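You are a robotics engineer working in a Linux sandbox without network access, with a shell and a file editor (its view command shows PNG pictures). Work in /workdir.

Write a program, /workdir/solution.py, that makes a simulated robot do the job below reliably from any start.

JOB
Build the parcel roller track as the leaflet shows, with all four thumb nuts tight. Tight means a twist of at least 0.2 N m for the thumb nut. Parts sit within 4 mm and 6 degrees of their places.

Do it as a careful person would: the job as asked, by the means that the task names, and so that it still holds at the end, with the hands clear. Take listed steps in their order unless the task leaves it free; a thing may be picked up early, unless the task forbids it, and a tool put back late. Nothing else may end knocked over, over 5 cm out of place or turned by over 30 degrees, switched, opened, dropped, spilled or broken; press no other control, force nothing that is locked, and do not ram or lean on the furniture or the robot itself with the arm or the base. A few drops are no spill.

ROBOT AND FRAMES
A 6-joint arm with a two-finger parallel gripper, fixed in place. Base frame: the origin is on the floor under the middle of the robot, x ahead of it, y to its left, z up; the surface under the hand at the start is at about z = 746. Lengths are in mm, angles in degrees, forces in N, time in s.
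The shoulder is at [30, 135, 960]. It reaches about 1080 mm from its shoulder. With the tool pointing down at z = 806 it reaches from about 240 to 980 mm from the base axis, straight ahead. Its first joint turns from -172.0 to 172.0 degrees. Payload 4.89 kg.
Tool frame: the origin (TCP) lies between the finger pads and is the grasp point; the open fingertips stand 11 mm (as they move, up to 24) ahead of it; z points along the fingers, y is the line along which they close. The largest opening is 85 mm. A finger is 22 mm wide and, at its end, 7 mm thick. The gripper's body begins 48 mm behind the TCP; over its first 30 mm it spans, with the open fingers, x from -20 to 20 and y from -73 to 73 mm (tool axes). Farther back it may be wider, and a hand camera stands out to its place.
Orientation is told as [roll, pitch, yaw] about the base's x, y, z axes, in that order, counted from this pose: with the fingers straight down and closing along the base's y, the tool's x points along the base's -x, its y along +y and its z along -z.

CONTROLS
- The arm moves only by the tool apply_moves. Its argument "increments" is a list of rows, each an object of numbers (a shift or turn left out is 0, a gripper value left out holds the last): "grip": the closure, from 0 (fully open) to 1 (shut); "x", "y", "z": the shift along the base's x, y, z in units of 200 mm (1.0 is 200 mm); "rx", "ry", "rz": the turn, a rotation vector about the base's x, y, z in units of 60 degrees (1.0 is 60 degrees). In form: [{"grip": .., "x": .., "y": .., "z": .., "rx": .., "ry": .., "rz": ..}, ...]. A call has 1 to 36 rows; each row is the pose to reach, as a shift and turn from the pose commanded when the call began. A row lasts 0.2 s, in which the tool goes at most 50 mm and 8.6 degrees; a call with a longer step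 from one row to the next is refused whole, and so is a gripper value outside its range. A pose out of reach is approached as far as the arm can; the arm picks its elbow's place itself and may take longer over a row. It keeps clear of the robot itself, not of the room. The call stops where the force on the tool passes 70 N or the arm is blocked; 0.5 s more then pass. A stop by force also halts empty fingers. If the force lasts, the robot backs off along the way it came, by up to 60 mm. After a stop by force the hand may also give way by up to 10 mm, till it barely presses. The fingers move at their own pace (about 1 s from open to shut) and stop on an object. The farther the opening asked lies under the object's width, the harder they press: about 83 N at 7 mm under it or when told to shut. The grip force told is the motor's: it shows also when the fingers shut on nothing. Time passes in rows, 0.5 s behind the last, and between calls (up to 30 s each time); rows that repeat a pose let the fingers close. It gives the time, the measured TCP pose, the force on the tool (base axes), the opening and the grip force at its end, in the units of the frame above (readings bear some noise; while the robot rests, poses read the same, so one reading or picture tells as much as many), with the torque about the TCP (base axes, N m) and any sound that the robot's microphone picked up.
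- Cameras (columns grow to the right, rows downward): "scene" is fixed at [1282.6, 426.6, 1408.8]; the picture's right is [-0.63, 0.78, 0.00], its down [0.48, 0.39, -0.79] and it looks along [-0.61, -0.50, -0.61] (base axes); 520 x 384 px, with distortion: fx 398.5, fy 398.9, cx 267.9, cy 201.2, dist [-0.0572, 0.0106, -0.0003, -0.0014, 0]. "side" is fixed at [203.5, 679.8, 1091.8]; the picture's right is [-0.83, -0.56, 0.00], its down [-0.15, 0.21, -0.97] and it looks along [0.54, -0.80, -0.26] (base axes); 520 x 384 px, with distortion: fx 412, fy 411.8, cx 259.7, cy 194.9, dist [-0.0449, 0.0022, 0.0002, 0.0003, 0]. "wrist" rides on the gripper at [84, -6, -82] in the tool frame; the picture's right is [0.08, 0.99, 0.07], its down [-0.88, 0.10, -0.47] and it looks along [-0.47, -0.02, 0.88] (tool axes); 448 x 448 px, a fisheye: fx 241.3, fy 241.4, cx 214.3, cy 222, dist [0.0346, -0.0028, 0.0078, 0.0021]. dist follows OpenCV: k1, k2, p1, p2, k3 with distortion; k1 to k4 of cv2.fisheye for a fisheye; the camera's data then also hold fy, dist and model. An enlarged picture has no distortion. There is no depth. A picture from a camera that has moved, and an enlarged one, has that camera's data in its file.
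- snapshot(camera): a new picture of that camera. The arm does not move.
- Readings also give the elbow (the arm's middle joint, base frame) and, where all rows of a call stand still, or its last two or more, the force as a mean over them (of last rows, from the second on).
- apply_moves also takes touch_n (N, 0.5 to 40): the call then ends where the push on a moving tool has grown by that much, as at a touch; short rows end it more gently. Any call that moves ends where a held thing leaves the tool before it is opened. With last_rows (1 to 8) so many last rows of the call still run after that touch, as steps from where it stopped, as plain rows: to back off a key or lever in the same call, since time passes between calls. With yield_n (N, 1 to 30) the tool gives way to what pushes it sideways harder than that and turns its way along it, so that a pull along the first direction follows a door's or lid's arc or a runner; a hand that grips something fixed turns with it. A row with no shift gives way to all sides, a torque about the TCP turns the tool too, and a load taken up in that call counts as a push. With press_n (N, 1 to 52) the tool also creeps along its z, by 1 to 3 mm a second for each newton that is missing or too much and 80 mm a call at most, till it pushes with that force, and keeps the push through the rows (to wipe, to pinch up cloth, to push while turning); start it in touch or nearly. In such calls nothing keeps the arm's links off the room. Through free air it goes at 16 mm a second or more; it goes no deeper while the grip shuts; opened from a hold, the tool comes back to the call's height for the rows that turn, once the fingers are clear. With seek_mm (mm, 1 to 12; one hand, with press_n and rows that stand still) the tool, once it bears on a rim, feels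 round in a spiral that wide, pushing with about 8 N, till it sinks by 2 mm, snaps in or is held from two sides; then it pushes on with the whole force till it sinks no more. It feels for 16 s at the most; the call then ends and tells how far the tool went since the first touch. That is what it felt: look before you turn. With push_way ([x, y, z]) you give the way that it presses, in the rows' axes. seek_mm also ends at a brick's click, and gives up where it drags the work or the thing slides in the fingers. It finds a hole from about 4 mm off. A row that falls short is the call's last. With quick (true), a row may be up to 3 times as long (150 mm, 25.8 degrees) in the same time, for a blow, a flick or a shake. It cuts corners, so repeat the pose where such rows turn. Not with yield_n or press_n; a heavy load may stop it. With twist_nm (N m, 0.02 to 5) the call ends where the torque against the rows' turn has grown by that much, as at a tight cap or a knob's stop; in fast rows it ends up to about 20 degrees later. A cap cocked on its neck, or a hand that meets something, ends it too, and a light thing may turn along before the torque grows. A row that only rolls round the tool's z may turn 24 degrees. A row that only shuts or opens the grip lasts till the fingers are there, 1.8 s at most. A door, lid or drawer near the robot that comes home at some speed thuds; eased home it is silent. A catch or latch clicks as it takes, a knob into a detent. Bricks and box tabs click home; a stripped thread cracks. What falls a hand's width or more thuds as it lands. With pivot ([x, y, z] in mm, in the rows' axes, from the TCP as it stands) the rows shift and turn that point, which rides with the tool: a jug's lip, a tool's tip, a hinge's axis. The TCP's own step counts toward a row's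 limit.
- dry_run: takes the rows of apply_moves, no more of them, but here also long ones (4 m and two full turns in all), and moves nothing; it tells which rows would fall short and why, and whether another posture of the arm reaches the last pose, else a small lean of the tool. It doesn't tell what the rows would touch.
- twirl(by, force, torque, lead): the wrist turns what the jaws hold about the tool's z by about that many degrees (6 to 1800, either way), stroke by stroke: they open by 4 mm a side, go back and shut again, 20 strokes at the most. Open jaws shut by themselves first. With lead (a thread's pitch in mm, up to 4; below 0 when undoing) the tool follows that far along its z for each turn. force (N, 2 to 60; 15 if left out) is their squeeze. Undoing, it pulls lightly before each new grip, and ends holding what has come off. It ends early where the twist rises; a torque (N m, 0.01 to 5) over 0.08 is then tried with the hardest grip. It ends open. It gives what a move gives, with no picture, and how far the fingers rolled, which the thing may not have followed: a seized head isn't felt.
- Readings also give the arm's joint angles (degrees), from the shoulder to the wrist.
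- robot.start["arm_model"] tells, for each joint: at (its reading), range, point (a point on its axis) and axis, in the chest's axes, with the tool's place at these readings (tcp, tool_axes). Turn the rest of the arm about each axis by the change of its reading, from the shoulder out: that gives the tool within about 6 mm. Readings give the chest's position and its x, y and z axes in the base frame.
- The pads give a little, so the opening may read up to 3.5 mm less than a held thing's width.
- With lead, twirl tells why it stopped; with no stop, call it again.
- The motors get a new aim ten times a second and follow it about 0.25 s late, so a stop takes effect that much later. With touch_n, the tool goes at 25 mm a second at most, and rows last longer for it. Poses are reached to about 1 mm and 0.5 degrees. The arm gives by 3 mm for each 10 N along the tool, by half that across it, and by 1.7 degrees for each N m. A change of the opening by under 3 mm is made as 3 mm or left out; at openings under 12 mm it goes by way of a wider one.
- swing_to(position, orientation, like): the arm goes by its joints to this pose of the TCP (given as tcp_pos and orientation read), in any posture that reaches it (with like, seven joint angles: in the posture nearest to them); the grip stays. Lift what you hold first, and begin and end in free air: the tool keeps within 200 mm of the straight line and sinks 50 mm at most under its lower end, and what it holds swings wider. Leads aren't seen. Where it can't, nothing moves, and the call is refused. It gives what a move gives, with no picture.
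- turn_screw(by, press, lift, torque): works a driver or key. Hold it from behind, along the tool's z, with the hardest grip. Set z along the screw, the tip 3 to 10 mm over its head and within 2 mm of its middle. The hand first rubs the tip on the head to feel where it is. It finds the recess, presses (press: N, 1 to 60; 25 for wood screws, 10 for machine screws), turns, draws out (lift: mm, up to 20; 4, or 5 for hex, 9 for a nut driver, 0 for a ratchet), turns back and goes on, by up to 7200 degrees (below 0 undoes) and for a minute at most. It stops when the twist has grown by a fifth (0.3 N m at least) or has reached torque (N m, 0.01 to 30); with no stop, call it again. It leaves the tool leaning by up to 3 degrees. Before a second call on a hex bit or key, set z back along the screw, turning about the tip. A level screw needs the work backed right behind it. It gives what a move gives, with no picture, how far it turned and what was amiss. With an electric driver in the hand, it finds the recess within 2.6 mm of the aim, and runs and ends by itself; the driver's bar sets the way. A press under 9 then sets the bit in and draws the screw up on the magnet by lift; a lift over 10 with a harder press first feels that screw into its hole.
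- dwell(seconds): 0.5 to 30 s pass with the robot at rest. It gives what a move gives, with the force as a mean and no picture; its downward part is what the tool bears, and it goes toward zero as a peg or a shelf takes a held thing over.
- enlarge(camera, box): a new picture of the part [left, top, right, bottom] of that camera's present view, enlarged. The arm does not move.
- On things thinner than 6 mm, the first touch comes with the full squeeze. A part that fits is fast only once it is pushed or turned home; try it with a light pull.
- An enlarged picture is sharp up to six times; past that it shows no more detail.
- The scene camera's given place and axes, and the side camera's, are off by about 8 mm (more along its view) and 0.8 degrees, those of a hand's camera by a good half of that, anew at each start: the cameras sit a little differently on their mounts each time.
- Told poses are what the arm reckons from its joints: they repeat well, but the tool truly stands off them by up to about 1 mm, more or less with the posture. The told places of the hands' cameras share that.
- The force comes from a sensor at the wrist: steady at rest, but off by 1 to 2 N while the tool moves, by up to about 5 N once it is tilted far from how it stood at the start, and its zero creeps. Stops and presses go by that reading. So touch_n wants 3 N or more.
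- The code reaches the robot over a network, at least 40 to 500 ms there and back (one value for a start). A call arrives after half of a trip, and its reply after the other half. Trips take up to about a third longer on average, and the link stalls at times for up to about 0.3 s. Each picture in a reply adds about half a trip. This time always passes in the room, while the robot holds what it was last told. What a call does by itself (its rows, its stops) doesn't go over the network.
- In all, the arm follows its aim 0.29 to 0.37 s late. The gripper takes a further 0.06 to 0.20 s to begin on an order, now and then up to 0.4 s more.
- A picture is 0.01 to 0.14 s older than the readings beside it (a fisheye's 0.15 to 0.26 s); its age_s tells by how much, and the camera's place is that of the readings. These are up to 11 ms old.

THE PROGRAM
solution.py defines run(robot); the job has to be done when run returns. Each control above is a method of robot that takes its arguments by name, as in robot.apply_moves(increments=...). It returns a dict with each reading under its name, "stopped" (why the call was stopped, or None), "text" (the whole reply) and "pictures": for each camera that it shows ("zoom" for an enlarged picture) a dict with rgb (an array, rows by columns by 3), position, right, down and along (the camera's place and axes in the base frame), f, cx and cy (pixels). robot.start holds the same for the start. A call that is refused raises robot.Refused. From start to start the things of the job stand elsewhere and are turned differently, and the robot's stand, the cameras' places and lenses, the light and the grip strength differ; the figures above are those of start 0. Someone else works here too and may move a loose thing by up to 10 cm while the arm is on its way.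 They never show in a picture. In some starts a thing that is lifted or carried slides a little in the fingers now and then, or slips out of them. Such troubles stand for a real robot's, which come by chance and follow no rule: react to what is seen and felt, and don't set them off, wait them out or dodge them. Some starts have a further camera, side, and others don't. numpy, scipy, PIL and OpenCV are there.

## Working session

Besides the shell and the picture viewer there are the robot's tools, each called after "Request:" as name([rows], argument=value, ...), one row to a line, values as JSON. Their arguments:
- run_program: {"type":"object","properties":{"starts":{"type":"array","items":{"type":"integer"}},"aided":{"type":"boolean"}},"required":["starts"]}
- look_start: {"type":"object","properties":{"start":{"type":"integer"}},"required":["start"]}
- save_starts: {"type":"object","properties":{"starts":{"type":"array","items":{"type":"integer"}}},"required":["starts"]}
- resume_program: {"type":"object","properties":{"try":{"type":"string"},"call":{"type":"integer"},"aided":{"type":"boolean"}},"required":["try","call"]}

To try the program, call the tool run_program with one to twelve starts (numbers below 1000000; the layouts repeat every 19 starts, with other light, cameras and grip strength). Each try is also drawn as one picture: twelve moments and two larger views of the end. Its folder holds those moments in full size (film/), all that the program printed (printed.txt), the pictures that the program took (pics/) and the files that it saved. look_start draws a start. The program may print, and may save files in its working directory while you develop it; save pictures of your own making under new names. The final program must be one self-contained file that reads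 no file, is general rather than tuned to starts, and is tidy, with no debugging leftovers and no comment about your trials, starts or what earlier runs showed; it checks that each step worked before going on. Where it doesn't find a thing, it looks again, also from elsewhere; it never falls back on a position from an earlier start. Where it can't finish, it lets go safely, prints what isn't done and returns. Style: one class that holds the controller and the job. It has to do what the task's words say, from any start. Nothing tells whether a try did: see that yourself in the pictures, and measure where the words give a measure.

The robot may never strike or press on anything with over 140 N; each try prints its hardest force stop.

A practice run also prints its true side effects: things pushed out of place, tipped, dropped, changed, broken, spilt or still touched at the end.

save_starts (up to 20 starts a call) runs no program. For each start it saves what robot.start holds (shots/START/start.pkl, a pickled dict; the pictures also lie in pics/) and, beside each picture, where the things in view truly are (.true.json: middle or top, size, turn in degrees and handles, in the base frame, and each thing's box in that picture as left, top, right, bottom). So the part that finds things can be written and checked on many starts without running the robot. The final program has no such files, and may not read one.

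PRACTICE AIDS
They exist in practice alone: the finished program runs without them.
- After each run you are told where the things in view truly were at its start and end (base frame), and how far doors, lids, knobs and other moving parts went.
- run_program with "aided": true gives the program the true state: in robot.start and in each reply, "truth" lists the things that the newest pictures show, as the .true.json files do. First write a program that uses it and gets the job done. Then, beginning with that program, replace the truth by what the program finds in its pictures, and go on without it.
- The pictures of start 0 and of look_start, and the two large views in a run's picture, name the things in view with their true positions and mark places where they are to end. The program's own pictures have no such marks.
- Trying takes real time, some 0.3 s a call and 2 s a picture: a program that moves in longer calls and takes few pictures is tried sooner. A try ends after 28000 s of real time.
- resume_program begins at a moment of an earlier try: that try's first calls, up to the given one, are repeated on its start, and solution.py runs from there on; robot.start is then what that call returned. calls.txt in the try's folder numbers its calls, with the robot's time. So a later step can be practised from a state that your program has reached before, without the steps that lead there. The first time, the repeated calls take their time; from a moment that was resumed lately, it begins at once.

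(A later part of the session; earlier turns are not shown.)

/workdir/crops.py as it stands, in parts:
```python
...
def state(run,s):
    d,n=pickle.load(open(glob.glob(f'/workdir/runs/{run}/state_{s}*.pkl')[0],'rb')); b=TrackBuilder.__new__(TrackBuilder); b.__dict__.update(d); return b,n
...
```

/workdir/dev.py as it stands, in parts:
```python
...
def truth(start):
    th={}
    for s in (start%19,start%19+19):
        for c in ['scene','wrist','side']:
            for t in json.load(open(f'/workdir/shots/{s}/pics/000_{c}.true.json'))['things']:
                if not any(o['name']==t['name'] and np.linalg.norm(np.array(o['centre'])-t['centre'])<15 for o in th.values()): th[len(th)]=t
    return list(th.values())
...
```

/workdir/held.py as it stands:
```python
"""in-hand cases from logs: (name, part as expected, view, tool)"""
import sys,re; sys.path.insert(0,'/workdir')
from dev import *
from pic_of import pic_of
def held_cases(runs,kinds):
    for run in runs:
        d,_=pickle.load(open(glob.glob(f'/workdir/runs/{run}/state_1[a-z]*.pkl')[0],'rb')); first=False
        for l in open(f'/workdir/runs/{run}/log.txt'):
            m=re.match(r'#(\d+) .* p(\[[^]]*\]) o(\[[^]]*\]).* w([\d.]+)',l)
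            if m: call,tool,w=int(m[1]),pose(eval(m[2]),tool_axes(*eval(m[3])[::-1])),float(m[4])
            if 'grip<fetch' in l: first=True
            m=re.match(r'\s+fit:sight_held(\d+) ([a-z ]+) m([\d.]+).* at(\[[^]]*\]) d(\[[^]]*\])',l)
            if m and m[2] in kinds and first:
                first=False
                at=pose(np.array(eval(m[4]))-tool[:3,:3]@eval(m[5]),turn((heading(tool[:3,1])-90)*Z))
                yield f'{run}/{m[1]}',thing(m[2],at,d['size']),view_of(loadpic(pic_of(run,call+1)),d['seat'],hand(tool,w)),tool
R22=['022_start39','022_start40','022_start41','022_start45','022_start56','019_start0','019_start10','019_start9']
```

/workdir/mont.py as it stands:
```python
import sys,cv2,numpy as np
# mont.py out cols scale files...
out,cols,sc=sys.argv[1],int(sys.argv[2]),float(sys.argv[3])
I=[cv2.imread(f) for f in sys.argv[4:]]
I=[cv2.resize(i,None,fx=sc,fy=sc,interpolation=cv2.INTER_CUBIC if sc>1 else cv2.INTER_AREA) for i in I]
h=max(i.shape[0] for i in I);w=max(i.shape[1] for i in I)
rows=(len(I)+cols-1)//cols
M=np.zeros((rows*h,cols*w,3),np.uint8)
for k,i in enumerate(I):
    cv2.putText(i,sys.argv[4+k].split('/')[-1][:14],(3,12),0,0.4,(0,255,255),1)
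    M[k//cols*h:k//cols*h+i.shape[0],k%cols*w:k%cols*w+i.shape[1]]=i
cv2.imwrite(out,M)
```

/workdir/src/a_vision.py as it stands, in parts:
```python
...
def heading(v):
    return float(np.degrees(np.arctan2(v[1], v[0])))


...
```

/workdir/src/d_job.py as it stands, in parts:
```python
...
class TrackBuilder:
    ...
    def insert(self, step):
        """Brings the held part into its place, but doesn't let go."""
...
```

```bash
cd /workdir && cat stress.py devrun.py ctx.sh crops.py ed.py; ls runs | tail -12
```

```text
"""dev only: drops parts on the way, to practise the recoveries"""
from devrun import *
import devrun
class Dropper(Proxy):
    def __init__(s,robot,drops,seed,n=0): Proxy.__init__(s,robot,n); s.drops=drops; s.rng=np.random.default_rng(seed); s.k=None; s.b=None
    def apply_moves(s,**k):
        call=Proxy.__getattr__(s,'apply_moves'); rows=k['increments']; names=[f.name for f in traceback.extract_stack()]
        if s.b and s.b.held and s.k in s.drops and 'insert' in names and 'travel' in names and len(rows)>6:
            s.drops.remove(s.k); j=int(s.rng.integers(0,len(rows)-3)); rows=[dict(x) for x in rows[:j+2]]
            for x in rows[j:]: x['grip']=float(1-(s.b.held.width+14)/85)
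            log('DROP',s.k,'row',j,'of',len(k['increments'])-3); call(increments=rows)
            rep=dict(call(increments=[{'grip':1.0}]*2)); rep['stopped']='the held thing left the tool'; return rep
        return call(**k)
def stress(robot,drops,steps=range(19),patience=900,seed=0):
    dev.print=lambda *a: log('PRINT',*a); dev.PATIENCE=patience
    p=Dropper(robot,list(drops),seed+int(os.getcwd().split('start')[-1])); b=TrackBuilder(p); p.b=b; instrument(b)
    def tighten(self,step): pass
    seated=TrackBuilder.is_seated
    TrackBuilder.tighten=tighten; TrackBuilder.is_seated=lambda self,step,proud=0: seated(self,step,HOLDS[step[0]].proud)
    try:
        b.persist(2,b.find_frame); b.persist(2,b.find_leaflet)
        for k in steps:
            p.k=k; t=b.reply['t']
            if not b.persist(20,b.carry_out,b.steps[k]):
                print('failed',k); log('PRINT Setback: FAILED'); p.snapshot(camera='scene'); p.n+=0
                if b.held: b.persist(2,b.withdraw)
                b.mark([*b.done,b.steps[k]])
        b.persist(3,b.withdraw)
    except Exception as e:
        log(traceback.format_exc()); print('ended:',repr(e))
    p.b=None; save(b,'end')
"""dev wrapper: logs calls and fits, saves the builder's state after each stage"""
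import sys,os,pickle,traceback; sys.path.insert(0,'/workdir')
import dev
from dev import *
LOG=open('log.txt','a')
def log(*a): print(*a,file=LOG,flush=True)
def r(v,n=1): return np.round(np.array(v,float),n).tolist()
class Proxy:
    def __init__(s,robot,n=0): s._r=robot; s.start=robot.start; s.Refused=robot.Refused; s.n=n
    def __getattr__(s,name):
        f=getattr(s._r,name)
        def call(**k):
            try: rep=f(**k)
            except s._r.Refused as e:
                log('REFUSED',name,e); raise
            s.n+=1
            who='<'.join(fr.name for fr in traceback.extract_stack()[-2:-7:-1] if fr.name not in('send','move','wrap','run','persist','put_in','carry_out','build','<module>','_run_code'))
            if 'tcp_pos' in rep:
                o={a:b for a,b in k.items() if a!='increments'}
                inc=k.get('increments'); 
                d=f"{len(inc)}r d{r([200*inc[-1].get(a,0) for a in 'xyz'])}" if inc else name
                log(f"#{s.n} t{rep['t']:.0f} {who} {d} {o or ''} p{r(rep['tcp_pos'])} o{r(rep['orientation'])} F{r(rep['ft_force'])} T{r(rep['wrist_torque'],2)} w{rep['gripper_width']} g{rep['grasp_force']}",(rep['stopped'] or '').replace('the force on the tool changed by as much as was asked; the commanded pose now lies on the row\'s line, as far along as the tool got','TOUCH'))
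                extra={a:b for a,b in rep.items() if a not in KNOWN and not a.startswith('stopped')}
                if extra: log('   extra',extra)
                if name!='apply_moves' or 'press_n' in k: log('   text',[l for l in rep['text'].split('\n') if l.split(':')[0] not in KNOWN])
            return rep
        return call
KNOWN={'t','tcp_pos','orientation','ft_force','mean force','wrist_torque','gripper_width','grasp_force','joint angles','elbow',"joints allow a turn about the tool's z of",'chest position','chest axes','stopped','text','truth','pictures'}
_fit=dev.fit; _best=dev.best_fit; NF=[0]; QUIET=[0]
def report(tag,item,before,views,others,ax,pic=True):
    if QUIET[0]: return
    NF[0]+=1
    log(f"   {tag}{NF[0]} {item.kind} m{item.match:.2f} sc{getattr(item,'score',0):.2f} at{r(item.at[:3,3])} d{r((item.at[:3,3]-before[:3,3])@ax,2)} a{r(turn_vector(item.at[:3,:3]@before[:3,:3].T)@ax)}")
    if pic:
        os.makedirs('ov',exist_ok=True)
        cv2.imwrite(f'ov/{NF[0]:03d}.jpg',np.hstack([overlay(v,[item],others,sc=1.5) for v in views[:2]]),[1,85])
def fit(item,views,slack,reaches=(3,1.5,.8,.5),others=(),axes=np.eye(3),**k):
    before=item.at.copy(); _fit(item,views,slack,reaches,others,axes,**k); who=[f.name for f in traceback.extract_stack()[-4:-1] if f.name[0]!='<'][-1]
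    item.dbg=(before,views,others,axes)
    if who not in('best_fit','best_of','sight_frame'): item.__dict__.pop('dbg'); report('fit:'+who,item,before,views,others,axes,who not in('scan','examine') and item.match<.8)
    return item
def best_fit(item,guesses,views,slack,others,axes=np.eye(3)):
    before=item.at.copy(); item=_best(item,guesses,views,slack,others,axes)
    report(f'best/{len(guesses)}:'+traceback.extract_stack()[-2].name,item,before,views,others,axes,len(guesses)>2 or item.match<.7)
    return item
_of=dev.best_of
def best_of(tries):
    tries=list(tries); item=_of(tries); d=item.__dict__.pop('dbg',None); who=traceback.extract_stack()[-2].name
    if d and who!='best_fit': report('of:'+who,item,*d,item.match<.7)
    return item
dev.best_of=best_of
dev.fit=fit; dev.best_fit=best_fit
def both(*a): print(*a); log('PRINT',*a)
dev.print=both
def save(b,name):
    rb=b.robot; b.robot=None; pickle.dump((b.__dict__,rb.n),open(f'state_{name}.pkl','wb')); b.robot=rb; log('=== saved',name,'call',rb.n)
def load(robot,path):
    d,n=pickle.load(open(path,'rb')); b=TrackBuilder.__new__(TrackBuilder); b.begun=set(); b.__dict__.update(d); b.robot=Proxy(robot,n); b.take(robot.start) if 'tcp_pos' in robot.start else None
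    return b
def pack(views):
    return [Record(**{**v.__dict__,'rgb':cv2.imencode('.jpg',v.rgb.round().astype(np.uint8),[1,97])[1]}) for v in views]
_pin=dev.pin_down
def pin_down(part,views,others):
    before=part.at.copy(); QUIET[0]+=1; _pin(part,views,others); QUIET[0]-=1
    report('pin',part,before,views,others,np.eye(3),part.match<.85)
    if part.match<.85: os.makedirs('cases',exist_ok=True); pickle.dump((part,before,pack(views),others),open(f'cases/{NF[0]:03d}.pkl','wb'))
dev.pin_down=pin_down
def instrument(b):
    """log steps and save the state before each one"""
    cls=TrackBuilder; co=cls.persist
    def persist(self,tries,action,*a):
        if action.__name__=='scan': log('SCAN',r(a[0]),*a[1:]); return co(self,tries,action,*a)
        k=self.steps.index(a[0]) if a else ''; save(self,f'{k}{action.__name__[0]}'+('2' if a and a[0] in self.begun else '')); log('STEP',k,action.__name__,*a)
        res=co(self,tries,action,*a)
        if action.__name__=='find_leaflet': log('LEAFLET',[(r(f.at[:3,3]),round(heading(f.at[:3,0])),round(distance_to(f,outline(self.frame)).min())) for f in self.fixtures])
        return res
    cls.persist=persist
#!/bin/sh
# ctx.sh run pattern nth before after
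n=$(grep -n "$2" runs/$1/log.txt | sed -n "$3p" | cut -d: -f1)
sed -n "$((n-$4)),$((n+$5))p" runs/$1/log.txt | sed -e 's/ T\[[^]]*\]//' -e 's/ g[0-9.]* / /' -e 's/, /,/g' -e 's/go<travel</gt</' | cut -c1-170
from held import *
def zooms(run):
    calls=[int(l.split()[0]) for l in open(f'/workdir/runs/{run}/calls.txt') if l.split()[-1]=='enlarge']
    fs=sorted(glob.glob(f'/workdir/runs/{run}/pics/*_zoom.png'),key=lambda f:int(f.split('/')[-1].split('_')[0]))
    return list(zip(calls,fs))
def state(run,s):
    d,n=pickle.load(open(glob.glob(f'/workdir/runs/{run}/state_{s}*.pkl')[0],'rb')); b=TrackBuilder.__new__(TrackBuilder); b.__dict__.update(d); return b,n
def crops(run,k,point,half,n=2,px=300):
    b,a=state(run,f'{k}c'); _,z=state(run,f'{k+1}c' if k<18 else 'end'); out=[]
    for c,f in zooms(run):
        if not a+(z-a)*.35<c<=z: continue
        j=json.load(open(f[:-4]+'.json')); j['rgb']=np.zeros((448,448,3)); v=view_of(j,b.seat,None)
        u=project(v,np.array(point,float)); s=v.f/within(eye_of(v),point)[2]
        if s>0 and in_picture(v,u,min(half*s*.7,100)): out.append((s,c,f,u))
    ims=[]
    for s,c,f,u in sorted(out,key=lambda o:-o[0])[:2*n:2]:
        g=px/2/half/s; im=cv2.warpAffine(cv2.imread(f),np.array([[g,0,px/2-g*u[0]],[0,g,px/2-g*u[1]]]),(px,px),flags=cv2.INTER_CUBIC)
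        im=(255*(im/255)**.75).astype(np.uint8); cv2.putText(im,f'{run[9:]} s{k} #{c}',(3,12),0,.4,(0,255,255)); ims.append(im)
    return ims
A,B,C,D='/workdir/src/a_vision.py','/workdir/src/b_find.py','/workdir/src/c_arm.py','/workdir/src/d_job.py'
def sub(f,a,b,n=1):
    s=open(f).read(); assert s.count(a)>=1,(f,a); assert n!=1 or s.count(a)==1,(f,a,s.count(a)); open(f,'w').write(s.replace(a,b))
def between(f,a,b,new):
    s=open(f).read(); i=s.index(a); j=s.index(b,i); open(f,'w').write(s[:i]+new+s[j:])
024_start46
024_start49
025_start50
025_start51
025_start52
025_start53
025_start54
025_start55
026_start1
026_start13
026_start4
026_start8
```

```bash
cd /workdir && grep -n -i "setback\|STEP\|drop" runs/026_start8/log.txt | head -70
```

```text
2:STEP  find_frame
15:STEP  find_leaflet
20:STEP 0 carry_out ('steel roller', (-165.0, 0, 34), 90)
40:DROP 0 row 9 of 13
44:PRINT Setback: the steel roller has slipped out of the fingers.
79:STEP 1 carry_out ('steel roller', (-123.0, 0, 34), 90)
101:STEP 2 carry_out ('steel roller', (-81.0, 0, 34), 90)
123:STEP 3 carry_out ('steel roller', (-39.0, 0, 34), 90)
135:DROP 3 row 4 of 13
139:PRINT Setback: the steel roller has slipped out of the fingers.
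174:STEP 4 carry_out ('steel roller', (3.0, 0, 34), 90)
197:STEP 5 carry_out ('steel roller', (45.0, 0, 34), 90)
206:PRINT Setback: the fingers met something beside the steel roller.
215:PRINT Setback: the fingers met something beside the steel roller.
224:PRINT Setback: the fingers met something beside the steel roller.
233:PRINT Setback: the fingers met something beside the steel roller.
244:PRINT Setback: the fingers met something beside the steel roller.
255:PRINT Setback: the fingers met something beside the steel roller.
260:PRINT Setback: the fingers can't get at the steel roller.
265:PRINT Setback: the steel roller isn't where it was seen.
281:PRINT Setback: the fingers met something beside the steel roller.
290:PRINT Setback: the fingers met something beside the steel roller.
300:PRINT Setback: the fingers met something beside the steel roller.
309:PRINT Setback: the fingers met something beside the steel roller.
318:PRINT Setback: the fingers met something beside the steel roller.
327:PRINT Setback: the fingers met something beside the steel roller.
332:PRINT Setback: the fingers can't get at the steel roller.
354:STEP 6 carry_out ('steel roller', (129.0, 0, 34), 90)
425:PRINT Setback: the fingers met something beside the steel roller.
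434:PRINT Setback: the fingers met something beside the steel roller.
443:PRINT Setback: the fingers met something beside the steel roller.
452:PRINT Setback: the fingers met something beside the steel roller.
461:PRINT Setback: the fingers met something beside the steel roller.
471:PRINT Setback: the fingers met something beside the steel roller.
476:PRINT Setback: the fingers can't get at the steel roller.
536:DROP 6 row 3 of 13
540:PRINT Setback: the steel roller has slipped out of the fingers.
579:STEP 7 carry_out ('brake roller', (87.0, 0, 34), 90)
589:DROP 7 row 12 of 13
593:PRINT Setback: the brake roller has slipped out of the fingers.
598:STEP 8 carry_out ('end stop', (168.0, 0, 49), 90)
608:DROP 8 row 1 of 9
612:PRINT Setback: the end stop has slipped out of the fingers.
645:STEP 9 carry_out ('spacer', (-115, 80, 32), 0)
655:DROP 9 row 4 of 15
659:PRINT Setback: the spacer has slipped out of the fingers.
694:STEP 10 carry_out ('spacer', (115, 80, 32), 0)
704:DROP 10 row 7 of 11
709:PRINT Setback: the spacer has slipped out of the fingers.
954:STEP 11 carry_out ('spacer', (-115, -80, 32), 0)
964:DROP 11 row 11 of 14
969:PRINT Setback: the spacer has slipped out of the fingers.
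1210:STEP 12 carry_out ('spacer', (115, -80, 32), 0)
1355:PRINT Setback: no spacer is found.
1500:PRINT Setback: no spacer is found.
1501:PRINT Setback: FAILED
1503:STEP 13 carry_out ('guide rail', (0, 80, 61), 0)
1513:DROP 13 row 7 of 12
1517:PRINT Setback: the guide rail has slipped out of the fingers.
1555:STEP 14 carry_out ('guide rail', (0, -80, 61), 0)
1565:DROP 14 row 10 of 12
1569:PRINT Setback: the guide rail has slipped out of the fingers.
1608:PRINT Setback: the guide rail isn't in its place.
1641:PRINT Setback: the guide rail isn't in its place.
1674:PRINT Setback: the guide rail isn't in its place.
1707:PRINT Setback: the guide rail isn't in its place.
1741:PRINT Setback: the guide rail isn't in its place.
1774:PRINT Setback: the guide rail isn't in its place.
1807:PRINT Setback: the guide rail isn't in its place.
1840:PRINT Setback: the guide rail isn't in its place.
```

```bash
cd /workdir && ./ctx.sh 026_start8 "STEP 5" 1 0 70
```

```text
STEP 5 carry_out ('steel roller',(45.0,0,34),90)
#184 t401 apply_moves<go<travel 18r d[-7.8,361.0,46.3]  p[580.8,207.8,919.3] o[-20.2,0.1,75.5] F[0.4,-1.2,0.4] w85.3 
#186 t403 apply_moves<go<travel 6r d[36.8,-52.4,-33.0]  p[617.6,154.6,886.6] o[0.0,-0.1,75.7] F[-1.2,0.9,0.3] w85.3 
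   pin60 steel roller m0.79 sc0.76 at[618.4,158.8,781.7] d[0.91,3.84,5.62] a[-0.0,0.0,0.3]
   fit:examine61 steel roller m0.74 sc0.00 at[618.4,158.9,781.7] d[0.03,0.03,0.05] a[-0.0,0.0,-0.0]
#188 t408 apply_moves<go<travel 4r d[0.9,4.0,-0.1]  p[618.4,159.0,886.2] o[0.0,-0.1,76.1] F[-0.6,0.1,-0.6] w32.1 
#189 t410 apply_moves<go<settle 4r d[-0.0,-0.0,-30.0]  p[618.5,158.7,856.6] o[0.0,-0.1,76.1] F[-0.6,-0.2,0.0] w32.1 
#190 t413 apply_moves<feel<reach_for 13r d[-0.0,0.0,-56.1] {'touch_n': 5} p[618.5,159.1,808.1] o[-0.1,-0.1,76.0] F[-0.3,0.5,0.8] w32.1 stopped in row 13: TOUCH
#191 t415 apply_moves<go<reach_for 5r d[-0.0,0.0,48.1]  p[618.7,158.9,856.3] o[0.0,-0.1,76.1] F[-1.0,0.1,-1.3] w32.1 
PRINT Setback: the fingers met something beside the steel roller.
#192 t419 apply_moves<go<travel 7r d[-37.2,52.0,68.5]  p[581.7,210.7,925.0] o[-19.8,-0.1,76.2] F[0.0,-1.4,0.1] w85.3 
#194 t421 apply_moves<go<travel 6r d[32.0,-71.9,-38.6]  p[613.3,139.3,885.9] o[-0.1,0.1,75.8] F[-0.7,1.3,-0.3] w85.3 
   pin62 steel roller m0.77 sc0.76 at[618.5,158.8,781.6] d[0.11,-0.02,-0.08] a[0.0,-0.0,0.0]
   fit:examine63 steel roller m0.77 sc0.00 at[618.6,159.0,781.6] d[0.11,0.14,-0.01] a[-0.0,0.0,-0.0]
#196 t427 apply_moves<go<travel 5r d[0.2,-0.1,0.1]  p[613.3,139.3,886.0] o[-0.1,0.1,75.8] F[-0.6,1.4,0.1] w32.4 
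#197 t429 apply_moves<go<settle 4r d[0.1,-0.1,-30.0]  p[613.3,139.4,856.8] o[-0.1,0.1,76.3] F[-0.4,0.2,0.4] w32.4 
#198 t432 apply_moves<feel<reach_for 13r d[0.1,-0.2,-56.2] {'touch_n': 5} p[613.7,138.7,808.2] o[-0.2,0.2,76.3] F[-0.3,-0.3,0.5] w32.4 stopped in row 13: TOUCH
#199 t434 apply_moves<go<reach_for 4r d[0.0,-0.0,48.0]  p[613.9,138.5,856.8] o[-0.1,0.1,76.3] F[-0.7,0.3,-0.9] w32.4 
PRINT Setback: the fingers met something beside the steel roller.
#200 t438 apply_moves<go<travel 7r d[-32.2,72.1,68.3]  p[581.5,210.9,924.9] o[-20.1,0.0,76.2] F[0.4,-0.8,-0.9] w85.3 
#202 t440 apply_moves<go<travel 6r d[42.0,-32.1,-38.5]  p[623.6,178.8,886.1] o[0.0,0.0,76.3] F[0.0,0.5,-0.2] w85.3 
   pin64 steel roller m0.82 sc0.76 at[618.6,158.8,781.6] d[0.12,-0.0,-0.05] a[0.0,-0.0,-0.0]
   fit:examine65 steel roller m0.80 sc0.00 at[618.6,158.8,781.6] d[0.06,-0.02,0.02] a[0.0,-0.0,-0.0]
#204 t445 apply_moves<go<travel 4r d[0.1,-0.0,0.0]  p[623.6,178.8,886.1] o[0.0,0.0,75.9] F[0.3,0.4,0.0] w32.7 
#205 t447 apply_moves<go<settle 4r d[-0.0,-0.0,-30.0]  p[623.5,178.5,856.2] o[0.0,0.0,75.9] F[-0.3,-0.2,-0.2] w32.7 
#206 t450 apply_moves<feel<reach_for 13r d[0.0,0.1,-56.1] {'touch_n': 5} p[623.8,178.7,808.6] o[-0.1,0.0,75.9] F[-1.4,0.5,0.6] w32.7 stopped in row 12: TOUCH
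#207 t452 apply_moves<go<reach_for 4r d[0.0,0.0,47.6]  p[623.4,178.6,855.9] o[0.0,0.0,75.9] F[-0.2,-0.3,-1.2] w32.7 
PRINT Setback: the fingers met something beside the steel roller.
#208 t456 apply_moves<go<travel 7r d[-42.0,32.1,68.5]  p[581.6,210.9,924.9] o[-20.2,0.0,76.0] F[0.1,-0.1,-0.1] w85.3 
#210 t459 apply_moves<go<travel 6r d[31.2,-75.3,-36.9]  p[613.0,135.4,887.9] o[0.0,-9.7,76.2] F[-0.8,0.8,-0.9] w85.3 
   pin66 steel roller m0.78 sc0.76 at[618.4,158.8,781.9] d[-0.23,0.02,0.29] a[-0.0,0.0,0.0]
   fit:examine67 steel roller m0.76 sc0.00 at[618.4,159.0,781.7] d[0.03,0.13,-0.17] a[-0.0,0.0,-0.0]
#212 t464 apply_moves<go<travel 5r d[0.5,3.3,-1.6]  p[613.6,139.0,886.8] o[0.0,0.1,76.2] F[-0.5,0.5,-0.6] w32.1 
#213 t465 apply_moves<go<settle 4r d[-0.1,-0.0,-30.2]  p[612.8,138.8,855.8] o[0.0,0.1,76.2] F[0.1,0.7,0.5] w32.1 
#214 t468 apply_moves<feel<reach_for 13r d[0.2,0.0,-55.7] {'touch_n': 5} p[613.3,139.0,807.7] o[0.0,0.1,75.7] F[-0.9,0.2,0.2] w32.1 stopped in row 13: TOUCH
#215 t470 apply_moves<go<reach_for 5r d[0.0,0.0,48.5]  p[613.5,138.9,855.9] o[0.0,0.1,75.7] F[0.4,-0.2,-0.6] w32.4 
PRINT Setback: the fingers met something beside the steel roller.
#216 t475 apply_moves<go<travel 7r d[-32.1,72.0,68.8]  p[581.1,210.6,925.2] o[-20.1,-0.1,75.7] F[0.0,-0.8,-0.6] w84.8 
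#218 t477 apply_moves<go<travel 6r d[42.1,-32.0,-38.8]  p[622.9,178.6,886.2] o[0.0,0.1,75.7] F[-0.6,0.7,-0.7] w84.8 
   pin68 steel roller m0.82 sc0.76 at[618.6,158.8,781.4] d[0.2,-0.01,-0.47] a[0.0,-0.0,0.0]
   fit:examine69 steel roller m0.82 sc0.00 at[618.6,158.9,781.3] d[-0.0,0.05,-0.05] a[0.0,-0.0,-0.0]
#220 t482 apply_moves<go<travel 5r d[-0.5,-3.2,1.6]  p[622.6,176.0,888.0] o[0.1,-10.0,76.1] F[-1.5,1.5,-1.4] w32.7 
#221 t484 apply_moves<go<settle 4r d[0.0,-0.1,-30.2]  p[622.1,175.7,857.7] o[0.1,-10.0,76.1] F[0.0,-0.1,-0.7] w32.7 
#222 t486 apply_moves<go<settle 4r d[0.2,-0.1,0.0]  p[622.1,175.7,857.8] o[0.1,-10.0,76.1] F[0.0,0.2,-0.8] w32.7 
#223 t487 apply_moves<go<settle 4r d[0.2,-0.1,-0.0]  p[623.4,175.1,857.9] o[0.1,-10.0,76.1] F[-1.0,0.8,-1.3] w32.7 
#224 t490 apply_moves<feel<reach_for 13r d[-0.2,0.1,-57.3] {'touch_n': 5} p[622.8,175.2,809.2] o[0.1,-10.0,76.1] F[-0.5,1.1,0.5] w32.7 stopped in row 12: TOUCH
#225 t492 apply_moves<go<reach_for 5r d[-0.0,0.0,48.5]  p[623.1,175.4,857.5] o[0.1,-10.0,76.1] F[-0.4,0.6,-1.5] w32.7 
PRINT Setback: the fingers met something beside the steel roller.
#226 t496 apply_moves<go<travel 7r d[-41.4,35.4,66.8]  p[581.8,210.9,924.6] o[-19.9,0.1,75.9] F[0.5,-0.3,-0.6] w85.3 
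#228 t499 apply_moves<go<travel 6r d[37.8,-48.8,-36.6]  p[619.7,162.1,887.7] o[-0.2,10.1,75.8] F[0.0,0.8,-0.3] w85.3 
   pin70 steel roller m0.79 sc0.76 at[618.7,158.9,781.2] d[0.11,0.12,-0.23] a[-0.0,-0.0,-0.0]
   fit:examine71 steel roller m0.76 sc0.00 at[618.7,159.0,781.3] d[0.05,0.02,0.14] a[0.0,-0.0,-0.0]
#230 t504 apply_moves<go<travel 5r d[0.0,0.1,0.0]  p[619.7,162.1,887.8] o[-0.2,10.0,75.8] F[-0.1,0.7,0.0] w32.4 
#231 t506 apply_moves<go<settle 4r d[-0.1,0.0,-30.1]  p[619.0,161.5,857.4] o[-0.2,10.0,75.8] F[0.1,0.7,-0.1] w32.4 
#232 t508 apply_moves<go<settle 4r d[0.1,0.2,0.1]  p[619.0,161.5,857.5] o[-0.2,10.1,75.8] F[0.5,0.5,-0.3] w32.4 
#233 t509 apply_moves<go<settle 4r d[0.1,0.2,0.1]  p[619.7,162.6,857.6] o[-0.2,10.0,75.8] F[-0.3,0.1,0.4] w32.4 
#234 t513 apply_moves<feel<reach_for 13r d[-0.1,-0.1,-57.5] {'touch_n': 5} p[619.8,162.5,808.7] o[-0.3,10.0,75.8] F[-1.1,0.2,0.3] w32.4 stopped in row 13: TOUCH
#235 t515 apply_moves<go<reach_for 5r d[-0.0,-0.0,49.0]  p[619.9,162.4,857.4] o[-0.2,10.1,75.8] F[0.4,-0.3,-0.5] w32.4 
PRINT Setback: the fingers met something beside the steel roller.
#236 t523 apply_moves<go<travel 29r d[-64.1,-30.3,64.3]  p[555.6,132.2,922.0] o[19.7,0.0,-104.0] F[0.5,-0.1,-0.2] w85.3 
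#238 t526 apply_moves<go<travel 7r d[56.5,0.3,-33.1]  p[612.5,132.5,889.2] o[-0.1,20.3,-104.3] F[-0.9,0.4,-1.3] w85.3 
   pin72 steel roller m0.81 sc0.76 at[618.1,159.0,781.6] d[-0.53,0.1,0.49] a[0.0,0.0,-0.1]
   fit:examine73 steel roller m0.83 sc0.00 at[618.2,159.1,781.7] d[0.03,0.01,0.03] a[-0.0,0.0,-0.0]
PRINT Setback: the fingers can't get at the steel roller.
#240 t537 apply_moves<go<travel 29r d[-70.9,84.5,28.5]  p[541.6,217.4,917.5] o[-20.3,0.1,75.5] F[0.1,-0.3,-0.1] w85.3 
#242 t540 apply_moves<go<travel 6r d[31.1,-72.5,-31.2]  p[571.9,144.1,886.1] o[-0.2,-0.1,75.1] F[0.2,0.4,-0.5] w85.3 
   pin74 steel roller m0.32 sc0.74 at[589.4,175.1,776.7] d[11.7,10.79,2.32] a[-0.0,0.0,0.8]
   fit:examine75 steel roller m0.35 sc0.00 at[589.3,175.1,776.7] d[-0.1,-0.06,0.01] a[0.0,-0.0,0.0]
PRINT Setback: the steel roller isn't where it was seen.
SCAN [579.1,144.4,774.4] steel roller True
#244 t547 apply_moves<go<travel 15r d[68.9,-3.3,146.5]  p[641.5,141.1,1032.6] o[0.2,7.8,0.2] F[-0.8,0.1,-1.4] w85.3 
```

```bash
cd /workdir && python3 mont.py /tmp/m.png 1 0.9 runs/026_start8/ov/060.jpg runs/026_start8/ov/072.jpg; cat > /tmp/q.py <<'E'
import sys; sys.path.insert(0,'/workdir')
from crops import *
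b,n=state('026_start8','5c')
print(b.size,b.table)
for p in b.loose: print(p.kind,p.at[:3,3].round(1),round(heading(p.at[:3,0]),1))
import dev
for t in dev.truth(8) if isinstance(dev.truth(8),list) else dev.truth(8).items(): print(str(t)[:200])
E
python3 /tmp/q.py
```

```text
1.0278565834184878 758.9107924235235
steel roller [617.4 155.  776.1] 75.7
steel roller [577.7 164.3 774.4] 75.3
brake roller [660.  143.9 775.5] 75.8
{'name': 'track frame', 'centre': [589.0, -151.0, 799.0], 'size': [390.0, 201.0, 81.0], 'yaw': -106.0, 'tilt': 0, 'foot_top_z': [759.0, 840.0], 'box': [164, 119, 311, 260]}
{'name': 'steel roller', 'centre': [492.0, 189.0, 781.0], 'size': [29.0, 29.0, 142.0], 'yaw': -14.0, 'tilt': 90, 'foot_top_z': [765.0, 798.0], 'box': [210, 287, 251, 344]}
{'name': 'steel roller', 'centre': [576.0, 167.0, 781.0], 'size': [29.0, 29.0, 142.0], 'yaw': -15.0, 'tilt': 90, 'foot_top_z': [765.0, 798.0], 'box': [177, 268, 219, 321]}
{'name': 'steel roller', 'centre': [617.0, 157.0, 781.0], 'size': [29.0, 29.0, 142.0], 'yaw': -14.0, 'tilt': 90, 'foot_top_z': [765.0, 798.0], 'box': [161, 258, 203, 311]}
{'name': 'steel roller', 'centre': [743.0, 124.0, 781.0], 'size': [29.0, 29.0, 142.0], 'yaw': -14.0, 'tilt': 90, 'foot_top_z': [765.0, 798.0], 'box': [117, 231, 161, 280]}
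{'name': 'steel roller', 'centre': [697.0, 124.0, 781.0], 'size': [29.0, 29.0, 142.0], 'yaw': -13.0, 'tilt': 90, 'foot_top_z': [765.0, 798.0], 'box': [136, 237, 178, 286]}
{'name': 'steel roller', 'centre': [534.0, 178.0, 781.0], 'size': [29.0, 29.0, 142.0], 'yaw': 166.0, 'tilt': 90, 'foot_top_z': [765.0, 798.0], 'box': [193, 277, 235, 333]}
{'name': 'brake roller', 'centre': [659.0, 146.0, 781.0], 'size': [29.0, 29.0, 142.0], 'yaw': -14.0, 'tilt': 90, 'foot_top_z': [765.0, 798.0], 'box': [146, 249, 189, 301]}
{'name': 'steel roller', 'centre': [785.0, 114.0, 781.0], 'size': [29.0, 29.0, 142.0], 'yaw': -14.0, 'tilt': 90, 'foot_top_z': [765.0, 798.0], 'box': [104, 223, 147, 271]}
{'name': 'spacer', 'centre': [332.0, -509.0, 792.0], 'size': [18.0, 18.0, 49.0], 'yaw': -74.0, 'tilt': 0, 'foot_top_z': [767.0, 816.0], 'box': [357, 100, 367, 116]}
{'name': 'spacer', 'centre': [381.0, -522.0, 792.0], 'size': [18.0, 18.0, 49.0], 'yaw': -162.0, 'tilt': 0, 'foot_top_z': [767.0, 816.0], 'box': [342, 93, 351, 110]}
{'name': 'spacer', 'centre': [402.0, -499.0, 792.0], 'size': [18.0, 18.0, 49.0], 'yaw': 79.0, 'tilt': 0, 'foot_top_z': [767.0, 816.0], 'box': [334, 97, 343, 113]}
{'name': 'spacer', 'centre': [436.0, -563.0, 792.0], 'size': [18.0, 18.0, 49.0], 'yaw': 55.0, 'tilt': 0, 'foot_top_z': [767.0, 816.0], 'box': [327, 81, 336, 97]}
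{'name': 'guide rail', 'centre': [522.0, -387.0, 782.0], 'size': [308.0, 35.0, 10.0], 'yaw': 164.0, 'tilt': 0, 'foot_top_z': [777.0, 788.0], 'box': [244, 99, 341, 151]}
{'name': 'guide rail', 'centre': [505.0, -464.0, 782.0], 'size': [308.0, 35.0, 10.0], 'yaw': 158.0, 'tilt': 0, 'foot_top_z': [777.0, 788.0], 'box': [259, 82, 349, 137]}
{'name': 'end stop', 'centre': [522.0, -624.0, 803.0], 'size': [6.0, 142.0, 72.0], 'yaw': 68.0, 'tilt': 0, 'foot_top_z': [767.0, 839.0], 'box': [297, 54, 330, 87]}
```

View /tmp/m.png

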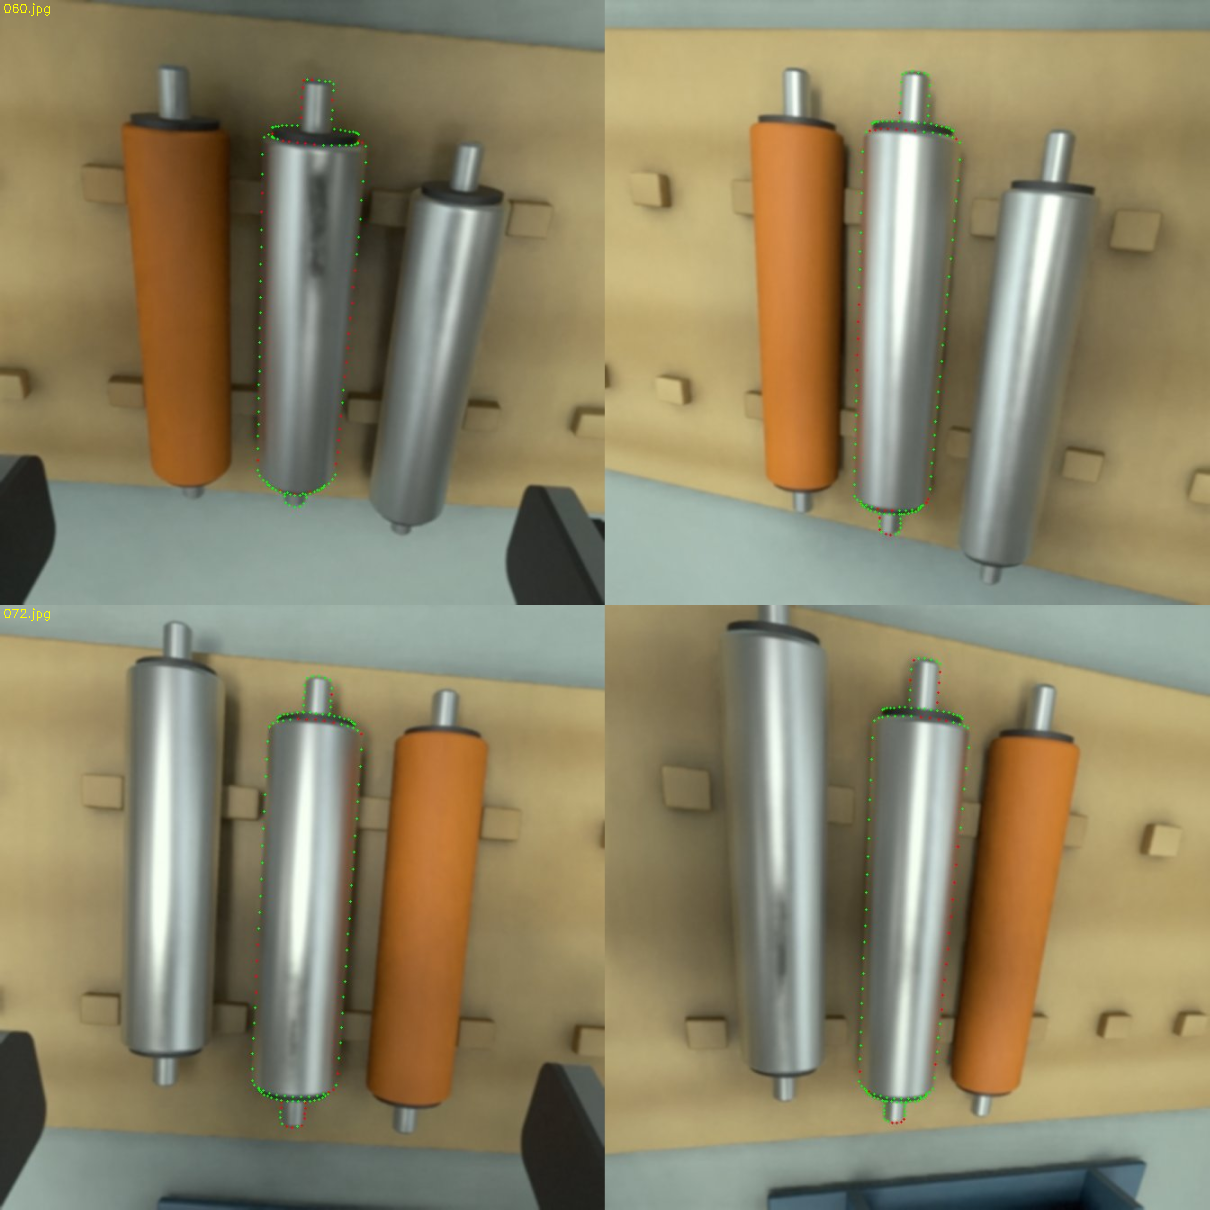

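```bash
cd /workdir && sed -n '20,540p' runs/026_start8/log.txt | grep -n "pin[0-9]\|STEP\|Setback\|DROP\|feel<reach" | sed -e 's/ T\[[^]]*\]//' -e 's/ g[0-9.]* / /' -e 's/, /,/g' -e 's/apply_moves<//' -e 's/ F\[[^]]*\]//' | cut -c1-150 | awk 'NR<32 || NR>50'
```

```text
1:STEP 0 carry_out ('steel roller',(-165.0,0,34),90)
14:   pin13 steel roller m0.81 sc0.80 at[492.2,188.8,781.2] d[-0.71,2.2,4.67] a[-0.0,-0.0,3.0]
18:#36 t76 feel<reach_for 13r d[0.0,-0.1,-56.4] {'touch_n': 5} p[492.4,189.0,799.6] o[0.0,0.0,75.7] w32.7 
21:DROP 0 row 9 of 13
25:PRINT Setback: the steel roller has slipped out of the fingers.
31:   pin17 steel roller m0.41 sc0.00 at[638.3,22.7,773.0] d[3.99,10.6,-20.8] a[-0.4,11.1,0.7]
37:   pin19 steel roller m0.77 sc0.76 at[569.5,71.1,773.6] d[1.34,0.98,-3.75] a[-0.0,-0.0,0.7]
41:   pin21 steel roller m0.78 sc0.76 at[569.5,71.3,773.6] d[0.08,0.22,0.07] a[0.0,0.0,0.1]
45:#64 t140 feel<reach_for 14r d[0.2,-0.1,-63.9] {'touch_n': 5} p[569.4,71.5,792.1] o[-0.3,-0.1,-13.8] w32.4 
60:STEP 1 carry_out ('steel roller',(-123.0,0,34),90)
63:   pin27 steel roller m0.81 sc0.84 at[784.7,113.7,781.4] d[-0.17,-0.04,0.18] a[0.0,-0.0,-0.0]
67:#84 t183 feel<reach_for 13r d[0.0,0.0,-56.3] {'touch_n': 5} p[784.7,113.4,799.7] o[-0.1,0.0,75.7] w32.4 
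82:STEP 2 carry_out ('steel roller',(-81.0,0,34),90)
85:   pin33 steel roller m0.82 sc0.85 at[742.9,124.5,781.3] d[0.06,-0.06,-0.1] a[0.0,-0.0,-0.0]
89:#104 t226 feel<reach_for 13r d[-0.1,-0.1,-56.3] {'touch_n': 5} p[742.5,124.2,800.0] o[0.2,-0.1,75.7] w32.1 
104:STEP 3 carry_out ('steel roller',(-39.0,0,34),90)
107:   pin39 steel roller m0.82 sc0.80 at[697.6,124.2,781.0] d[-1.21,2.22,4.79] a[-0.0,0.0,-0.1]
113:#126 t270 feel<reach_for 13r d[-0.1,-0.1,-56.6] {'touch_n': 5} p[697.7,123.7,799.3] o[-0.2,0.2,77.0] w32.1 
116:DROP 3 row 4 of 13
120:PRINT Setback: the steel roller has slipped out of the fingers.
126:   pin43 steel roller m0.31 sc0.00 at[605.7,-103.4,794.4] d[6.11,9.07,0.56] a[-0.0,-0.0,0.7]
133:   pin46 steel roller m0.63 sc0.77 at[655.7,76.2,787.8] d[-0.51,-2.2,10.22] a[-3.7,5.1,1.1]
137:#150 t327 feel<reach_for 11r d[-0.1,0.0,-48.8] {'touch_n': 5} p[641.3,65.2,809.5] o[0.2,6.1,37.1] w32.4 
155:STEP 4 carry_out ('steel roller',(3.0,0,34),90)
158:   pin53 steel roller m0.78 sc0.78 at[529.6,180.1,781.7] d[-7.77,3.54,5.05] a[-0.0,-0.0,-2.5]
162:#170 t373 feel<reach_for 13r d[-0.1,0.1,-55.9] {'touch_n': 5} p[529.7,180.2,800.5] o[-0.2,-0.2,75.3] w32.4 
178:STEP 5 carry_out ('steel roller',(45.0,0,34),90)
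181:   pin60 steel roller m0.79 sc0.76 at[618.4,158.8,781.7] d[0.91,3.84,5.62] a[-0.0,0.0,0.3]
185:#190 t413 feel<reach_for 13r d[-0.0,0.0,-56.1] {'touch_n': 5} p[618.5,159.1,808.1] o[-0.1,-0.1,76.0] w32.1 stopped in row 13: TOUCH
187:PRINT Setback: the fingers met something beside the steel roller.
190:   pin62 steel roller m0.77 sc0.76 at[618.5,158.8,781.6] d[0.11,-0.02,-0.08] a[0.0,-0.0,0.0]
256:   pin79 steel roller m0.79 sc0.66 at[618.4,158.8,781.7] d[-0.05,-0.03,0.36] a[0.0,0.0,-0.0]
260:#259 t586 feel<reach_for 13r d[-0.0,-0.1,-56.9] {'touch_n': 5} p[624.6,182.2,808.7] o[0.0,9.9,76.2] w32.4 stopped in row 13: TOUCH
262:PRINT Setback: the fingers met something beside the steel roller.
265:   pin81 steel roller m0.78 sc0.66 at[618.4,158.8,781.4] d[0.09,-0.05,-0.28] a[-0.0,0.0,-0.0]
269:#267 t606 feel<reach_for 13r d[-0.1,0.1,-57.2] {'touch_n': 5} p[614.6,142.2,808.3] o[0.1,10.1,76.1] w32.1 stopped in row 13: TOUCH
271:PRINT Setback: the fingers met something beside the steel roller.
274:   pin83 steel roller m0.80 sc0.66 at[618.6,158.7,782.0] d[0.12,-0.05,0.53] a[-0.0,0.0,0.0]
279:#276 t626 feel<reach_for 13r d[-0.2,-0.0,-56.5] {'touch_n': 5} p[619.5,161.8,807.8] o[0.0,10.0,75.8] w32.1 stopped in row 13: TOUCH
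281:PRINT Setback: the fingers met something beside the steel roller.
284:   pin85 steel roller m0.82 sc0.66 at[618.3,159.1,781.3] d[-0.26,0.43,-0.64] a[-0.0,0.0,-0.1]
288:#284 t649 feel<reach_for 13r d[0.1,0.0,-58.2] {'touch_n': 5} p[611.3,132.5,807.4] o[0.1,20.0,-104.2] w31.6 stopped in row 13: TOUCH
290:PRINT Setback: the fingers met something beside the steel roller.
293:   pin87 steel roller m0.84 sc0.66 at[618.5,158.7,781.6] d[0.16,-0.48,0.27] a[0.0,-0.0,0.0]
297:#292 t671 feel<reach_for 13r d[-0.0,-0.0,-57.9] {'touch_n': 5} p[625.1,185.4,808.2] o[0.1,20.1,75.7] w32.7 stopped in row 13: TOUCH
299:PRINT Setback: the fingers met something beside the steel roller.
302:   pin89 steel roller m0.79 sc0.66 at[618.5,158.9,781.1] d[0.0,0.18,-0.44] a[0.0,-0.0,-0.0]
306:#300 t690 feel<reach_for 13r d[-0.0,0.0,-58.6] {'touch_n': 5} p[617.2,152.1,808.5] o[0.0,-19.9,75.8] w32.4 stopped in row 13: TOUCH
308:PRINT Setback: the fingers met something beside the steel roller.
311:   pin91 steel roller m0.85 sc0.66 at[618.6,158.9,781.2] d[0.15,0.04,0.04] a[-0.0,0.0,-0.0]
313:PRINT Setback: the fingers can't get at the steel roller.
316:   pin93 steel roller m0.79 sc0.74 at[580.1,180.7,782.0] d[-2.15,0.45,2.1] a[-0.0,-0.0,-0.0]
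320:#312 t716 feel<reach_for 13r d[-0.0,0.1,-55.6] {'touch_n': 5} p[585.5,200.7,800.5] o[0.2,0.0,75.6] w32.1 
335:STEP 6 carry_out ('steel roller',(129.0,0,34),90)
350:   pin99 steel roller m0.45 sc0.73 at[632.6,-49.4,781.3] d[5.81,-0.24,4.08] a[0.0,0.0,0.9]
354:   pin101 steel roller m0.46 sc0.71 at[611.8,-99.1,768.9] d[-2.4,-5.92,-8.31] a[0.0,0.0,1.9]
377:   pin114 steel roller m0.33 sc0.64 at[578.8,4.2,819.4] d[-3.36,5.99,2.13] a[-0.0,-0.0,-6.4]
381:   pin116 steel roller m0.34 sc0.62 at[603.9,50.4,818.9] d[2.87,-1.36,1.69] a[13.9,-7.8,1.7]
385:   pin118 steel roller m0.31 sc0.62 at[562.1,15.9,814.2] d[-1.23,-2.79,-3.0] a[11.1,-1.7,-0.5]
391:   pin120 steel roller m0.33 sc0.70 at[609.4,161.3,805.0] d[9.52,-2.27,-12.2] a[-16.6,3.9,0.5]
395:   pin122 steel roller m0.75 sc0.60 at[618.5,158.8,781.2] d[-1.82,4.7,3.93] a[-0.0,-0.0,0.2]
399:   pin124 steel roller m0.87 sc0.60 at[618.6,158.8,781.5] d[0.05,0.03,0.34] a[0.0,0.0,0.1]
404:#416 t950 feel<reach_for 13r d[-0.0,-0.0,-57.8] {'touch_n': 5} p[622.0,172.2,807.8] o[0.2,-20.3,76.0] w32.1 stopped in row 13: TOUCH
406:PRINT Setback: the fingers met something beside the steel roller.
409:   pin126 steel roller m0.88 sc0.60 at[618.7,159.0,781.7] d[0.15,0.15,0.21] a[-0.0,0.0,-0.0]
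413:#424 t970 feel<reach_for 13r d[0.0,-0.0,-57.8] {'touch_n': 5} p[612.2,132.6,808.0] o[0.1,19.9,-104.2] w32.4 stopped in row 13: TOUCH
415:PRINT Setback: the fingers met something beside the steel roller.
418:   pin128 steel roller m0.83 sc0.60 at[618.7,158.8,781.2] d[-0.01,-0.24,-0.52] a[0.0,-0.0,0.0]
422:#432 t993 feel<reach_for 13r d[0.0,0.0,-58.4] {'touch_n': 5} p[620.0,165.5,807.4] o[0.2,20.0,75.9] w32.4 stopped in row 13: TOUCH
424:PRINT Setback: the fingers met something beside the steel roller.
427:   pin130 steel roller m0.87 sc0.60 at[618.6,159.2,781.4] d[-0.07,0.45,0.2] a[0.0,-0.0,0.1]
431:#440 t1010 feel<reach_for 13r d[-0.0,-0.0,-58.1] {'touch_n': 5} p[622.0,172.2,807.2] o[0.1,-20.1,75.9] w32.7 stopped in row 13: TOUCH
433:PRINT Setback: the fingers met something beside the steel roller.
436:   pin132 steel roller m0.87 sc0.60 at[618.8,159.0,781.0] d[0.12,-0.23,-0.37] a[-0.0,0.0,0.0]
440:#448 t1027 feel<reach_for 13r d[0.1,-0.0,-58.6] {'touch_n': 5} p[615.4,145.9,806.6] o[-0.2,19.9,75.8] w32.1 stopped in row 13: TOUCH
442:PRINT Setback: the fingers met something beside the steel roller.
445:   pin134 steel roller m0.83 sc0.60 at[618.1,159.3,781.5] d[-0.69,0.36,0.49] a[-0.0,-0.0,-0.5]
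449:#456 t1045 feel<reach_for 13r d[0.1,-0.1,-57.9] {'touch_n': 5} p[615.8,153.1,804.7] o[0.0,-19.9,75.6] w32.4 stopped in row 13: TOUCH
450:#457 t1046 feel<reach_for 2r d[0.0,-0.0,-4.2] {'touch_n': 10} p[615.8,152.9,803.1] o[-0.3,-20.0,75.7] w32.4 
452:PRINT Setback: the fingers met something beside the steel roller.
455:   pin136 steel roller m0.89 sc0.60 at[616.8,159.5,781.2] d[-1.23,0.15,-0.28] a[0.0,0.0,-0.2]
457:PRINT Setback: the fingers can't get at the steel roller.
462:   pin138 steel roller m0.54 sc0.69 at[633.0,-3.6,778.5] d[2.29,3.35,1.27] a[-1.3,-11.2,3.5]
484:   pin140 steel roller m0.33 sc0.59 at[625.1,142.0,798.9] d[-2.84,6.94,21.71] a[-10.1,-0.5,-0.3]
488:   pin142 steel roller m0.38 sc0.58 at[639.5,177.6,762.7] d[2.08,-1.56,-14.5] a[0.0,-0.0,-0.2]
492:   pin144 steel roller m0.36 sc0.57 at[599.0,82.0,810.9] d[-5.36,2.02,-6.35] a[2.6,-2.9,-2.8]
498:   pin146 steel roller m0.55 sc0.66 at[616.7,159.2,776.7] d[-4.62,-22.73,-0.52] a[-0.0,-0.0,-6.1]
502:   pin148 steel roller m0.29 sc0.62 at[605.1,171.3,813.2] d[7.38,-15.38,-4.04] a[-0.0,0.0,1.3]
506:   pin150 steel roller m0.71 sc0.61 at[616.8,159.5,781.4] d[12.76,-5.18,-13.85] a[-1.6,-4.2,5.3]
510:   pin152 steel roller m0.85 sc0.61 at[616.8,159.5,782.0] d[0.06,-0.02,0.6] a[-0.2,0.0,-0.1]
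514:#552 t1210 feel<reach_for 13r d[0.1,-0.0,-57.4] {'touch_n': 5} p[613.2,146.6,801.6] o[0.1,20.7,75.1] w32.1 stopped in row 13: TOUCH
517:DROP 6 row 3 of 13
521:PRINT Setback: the steel roller has slipped out of the fingers.
```

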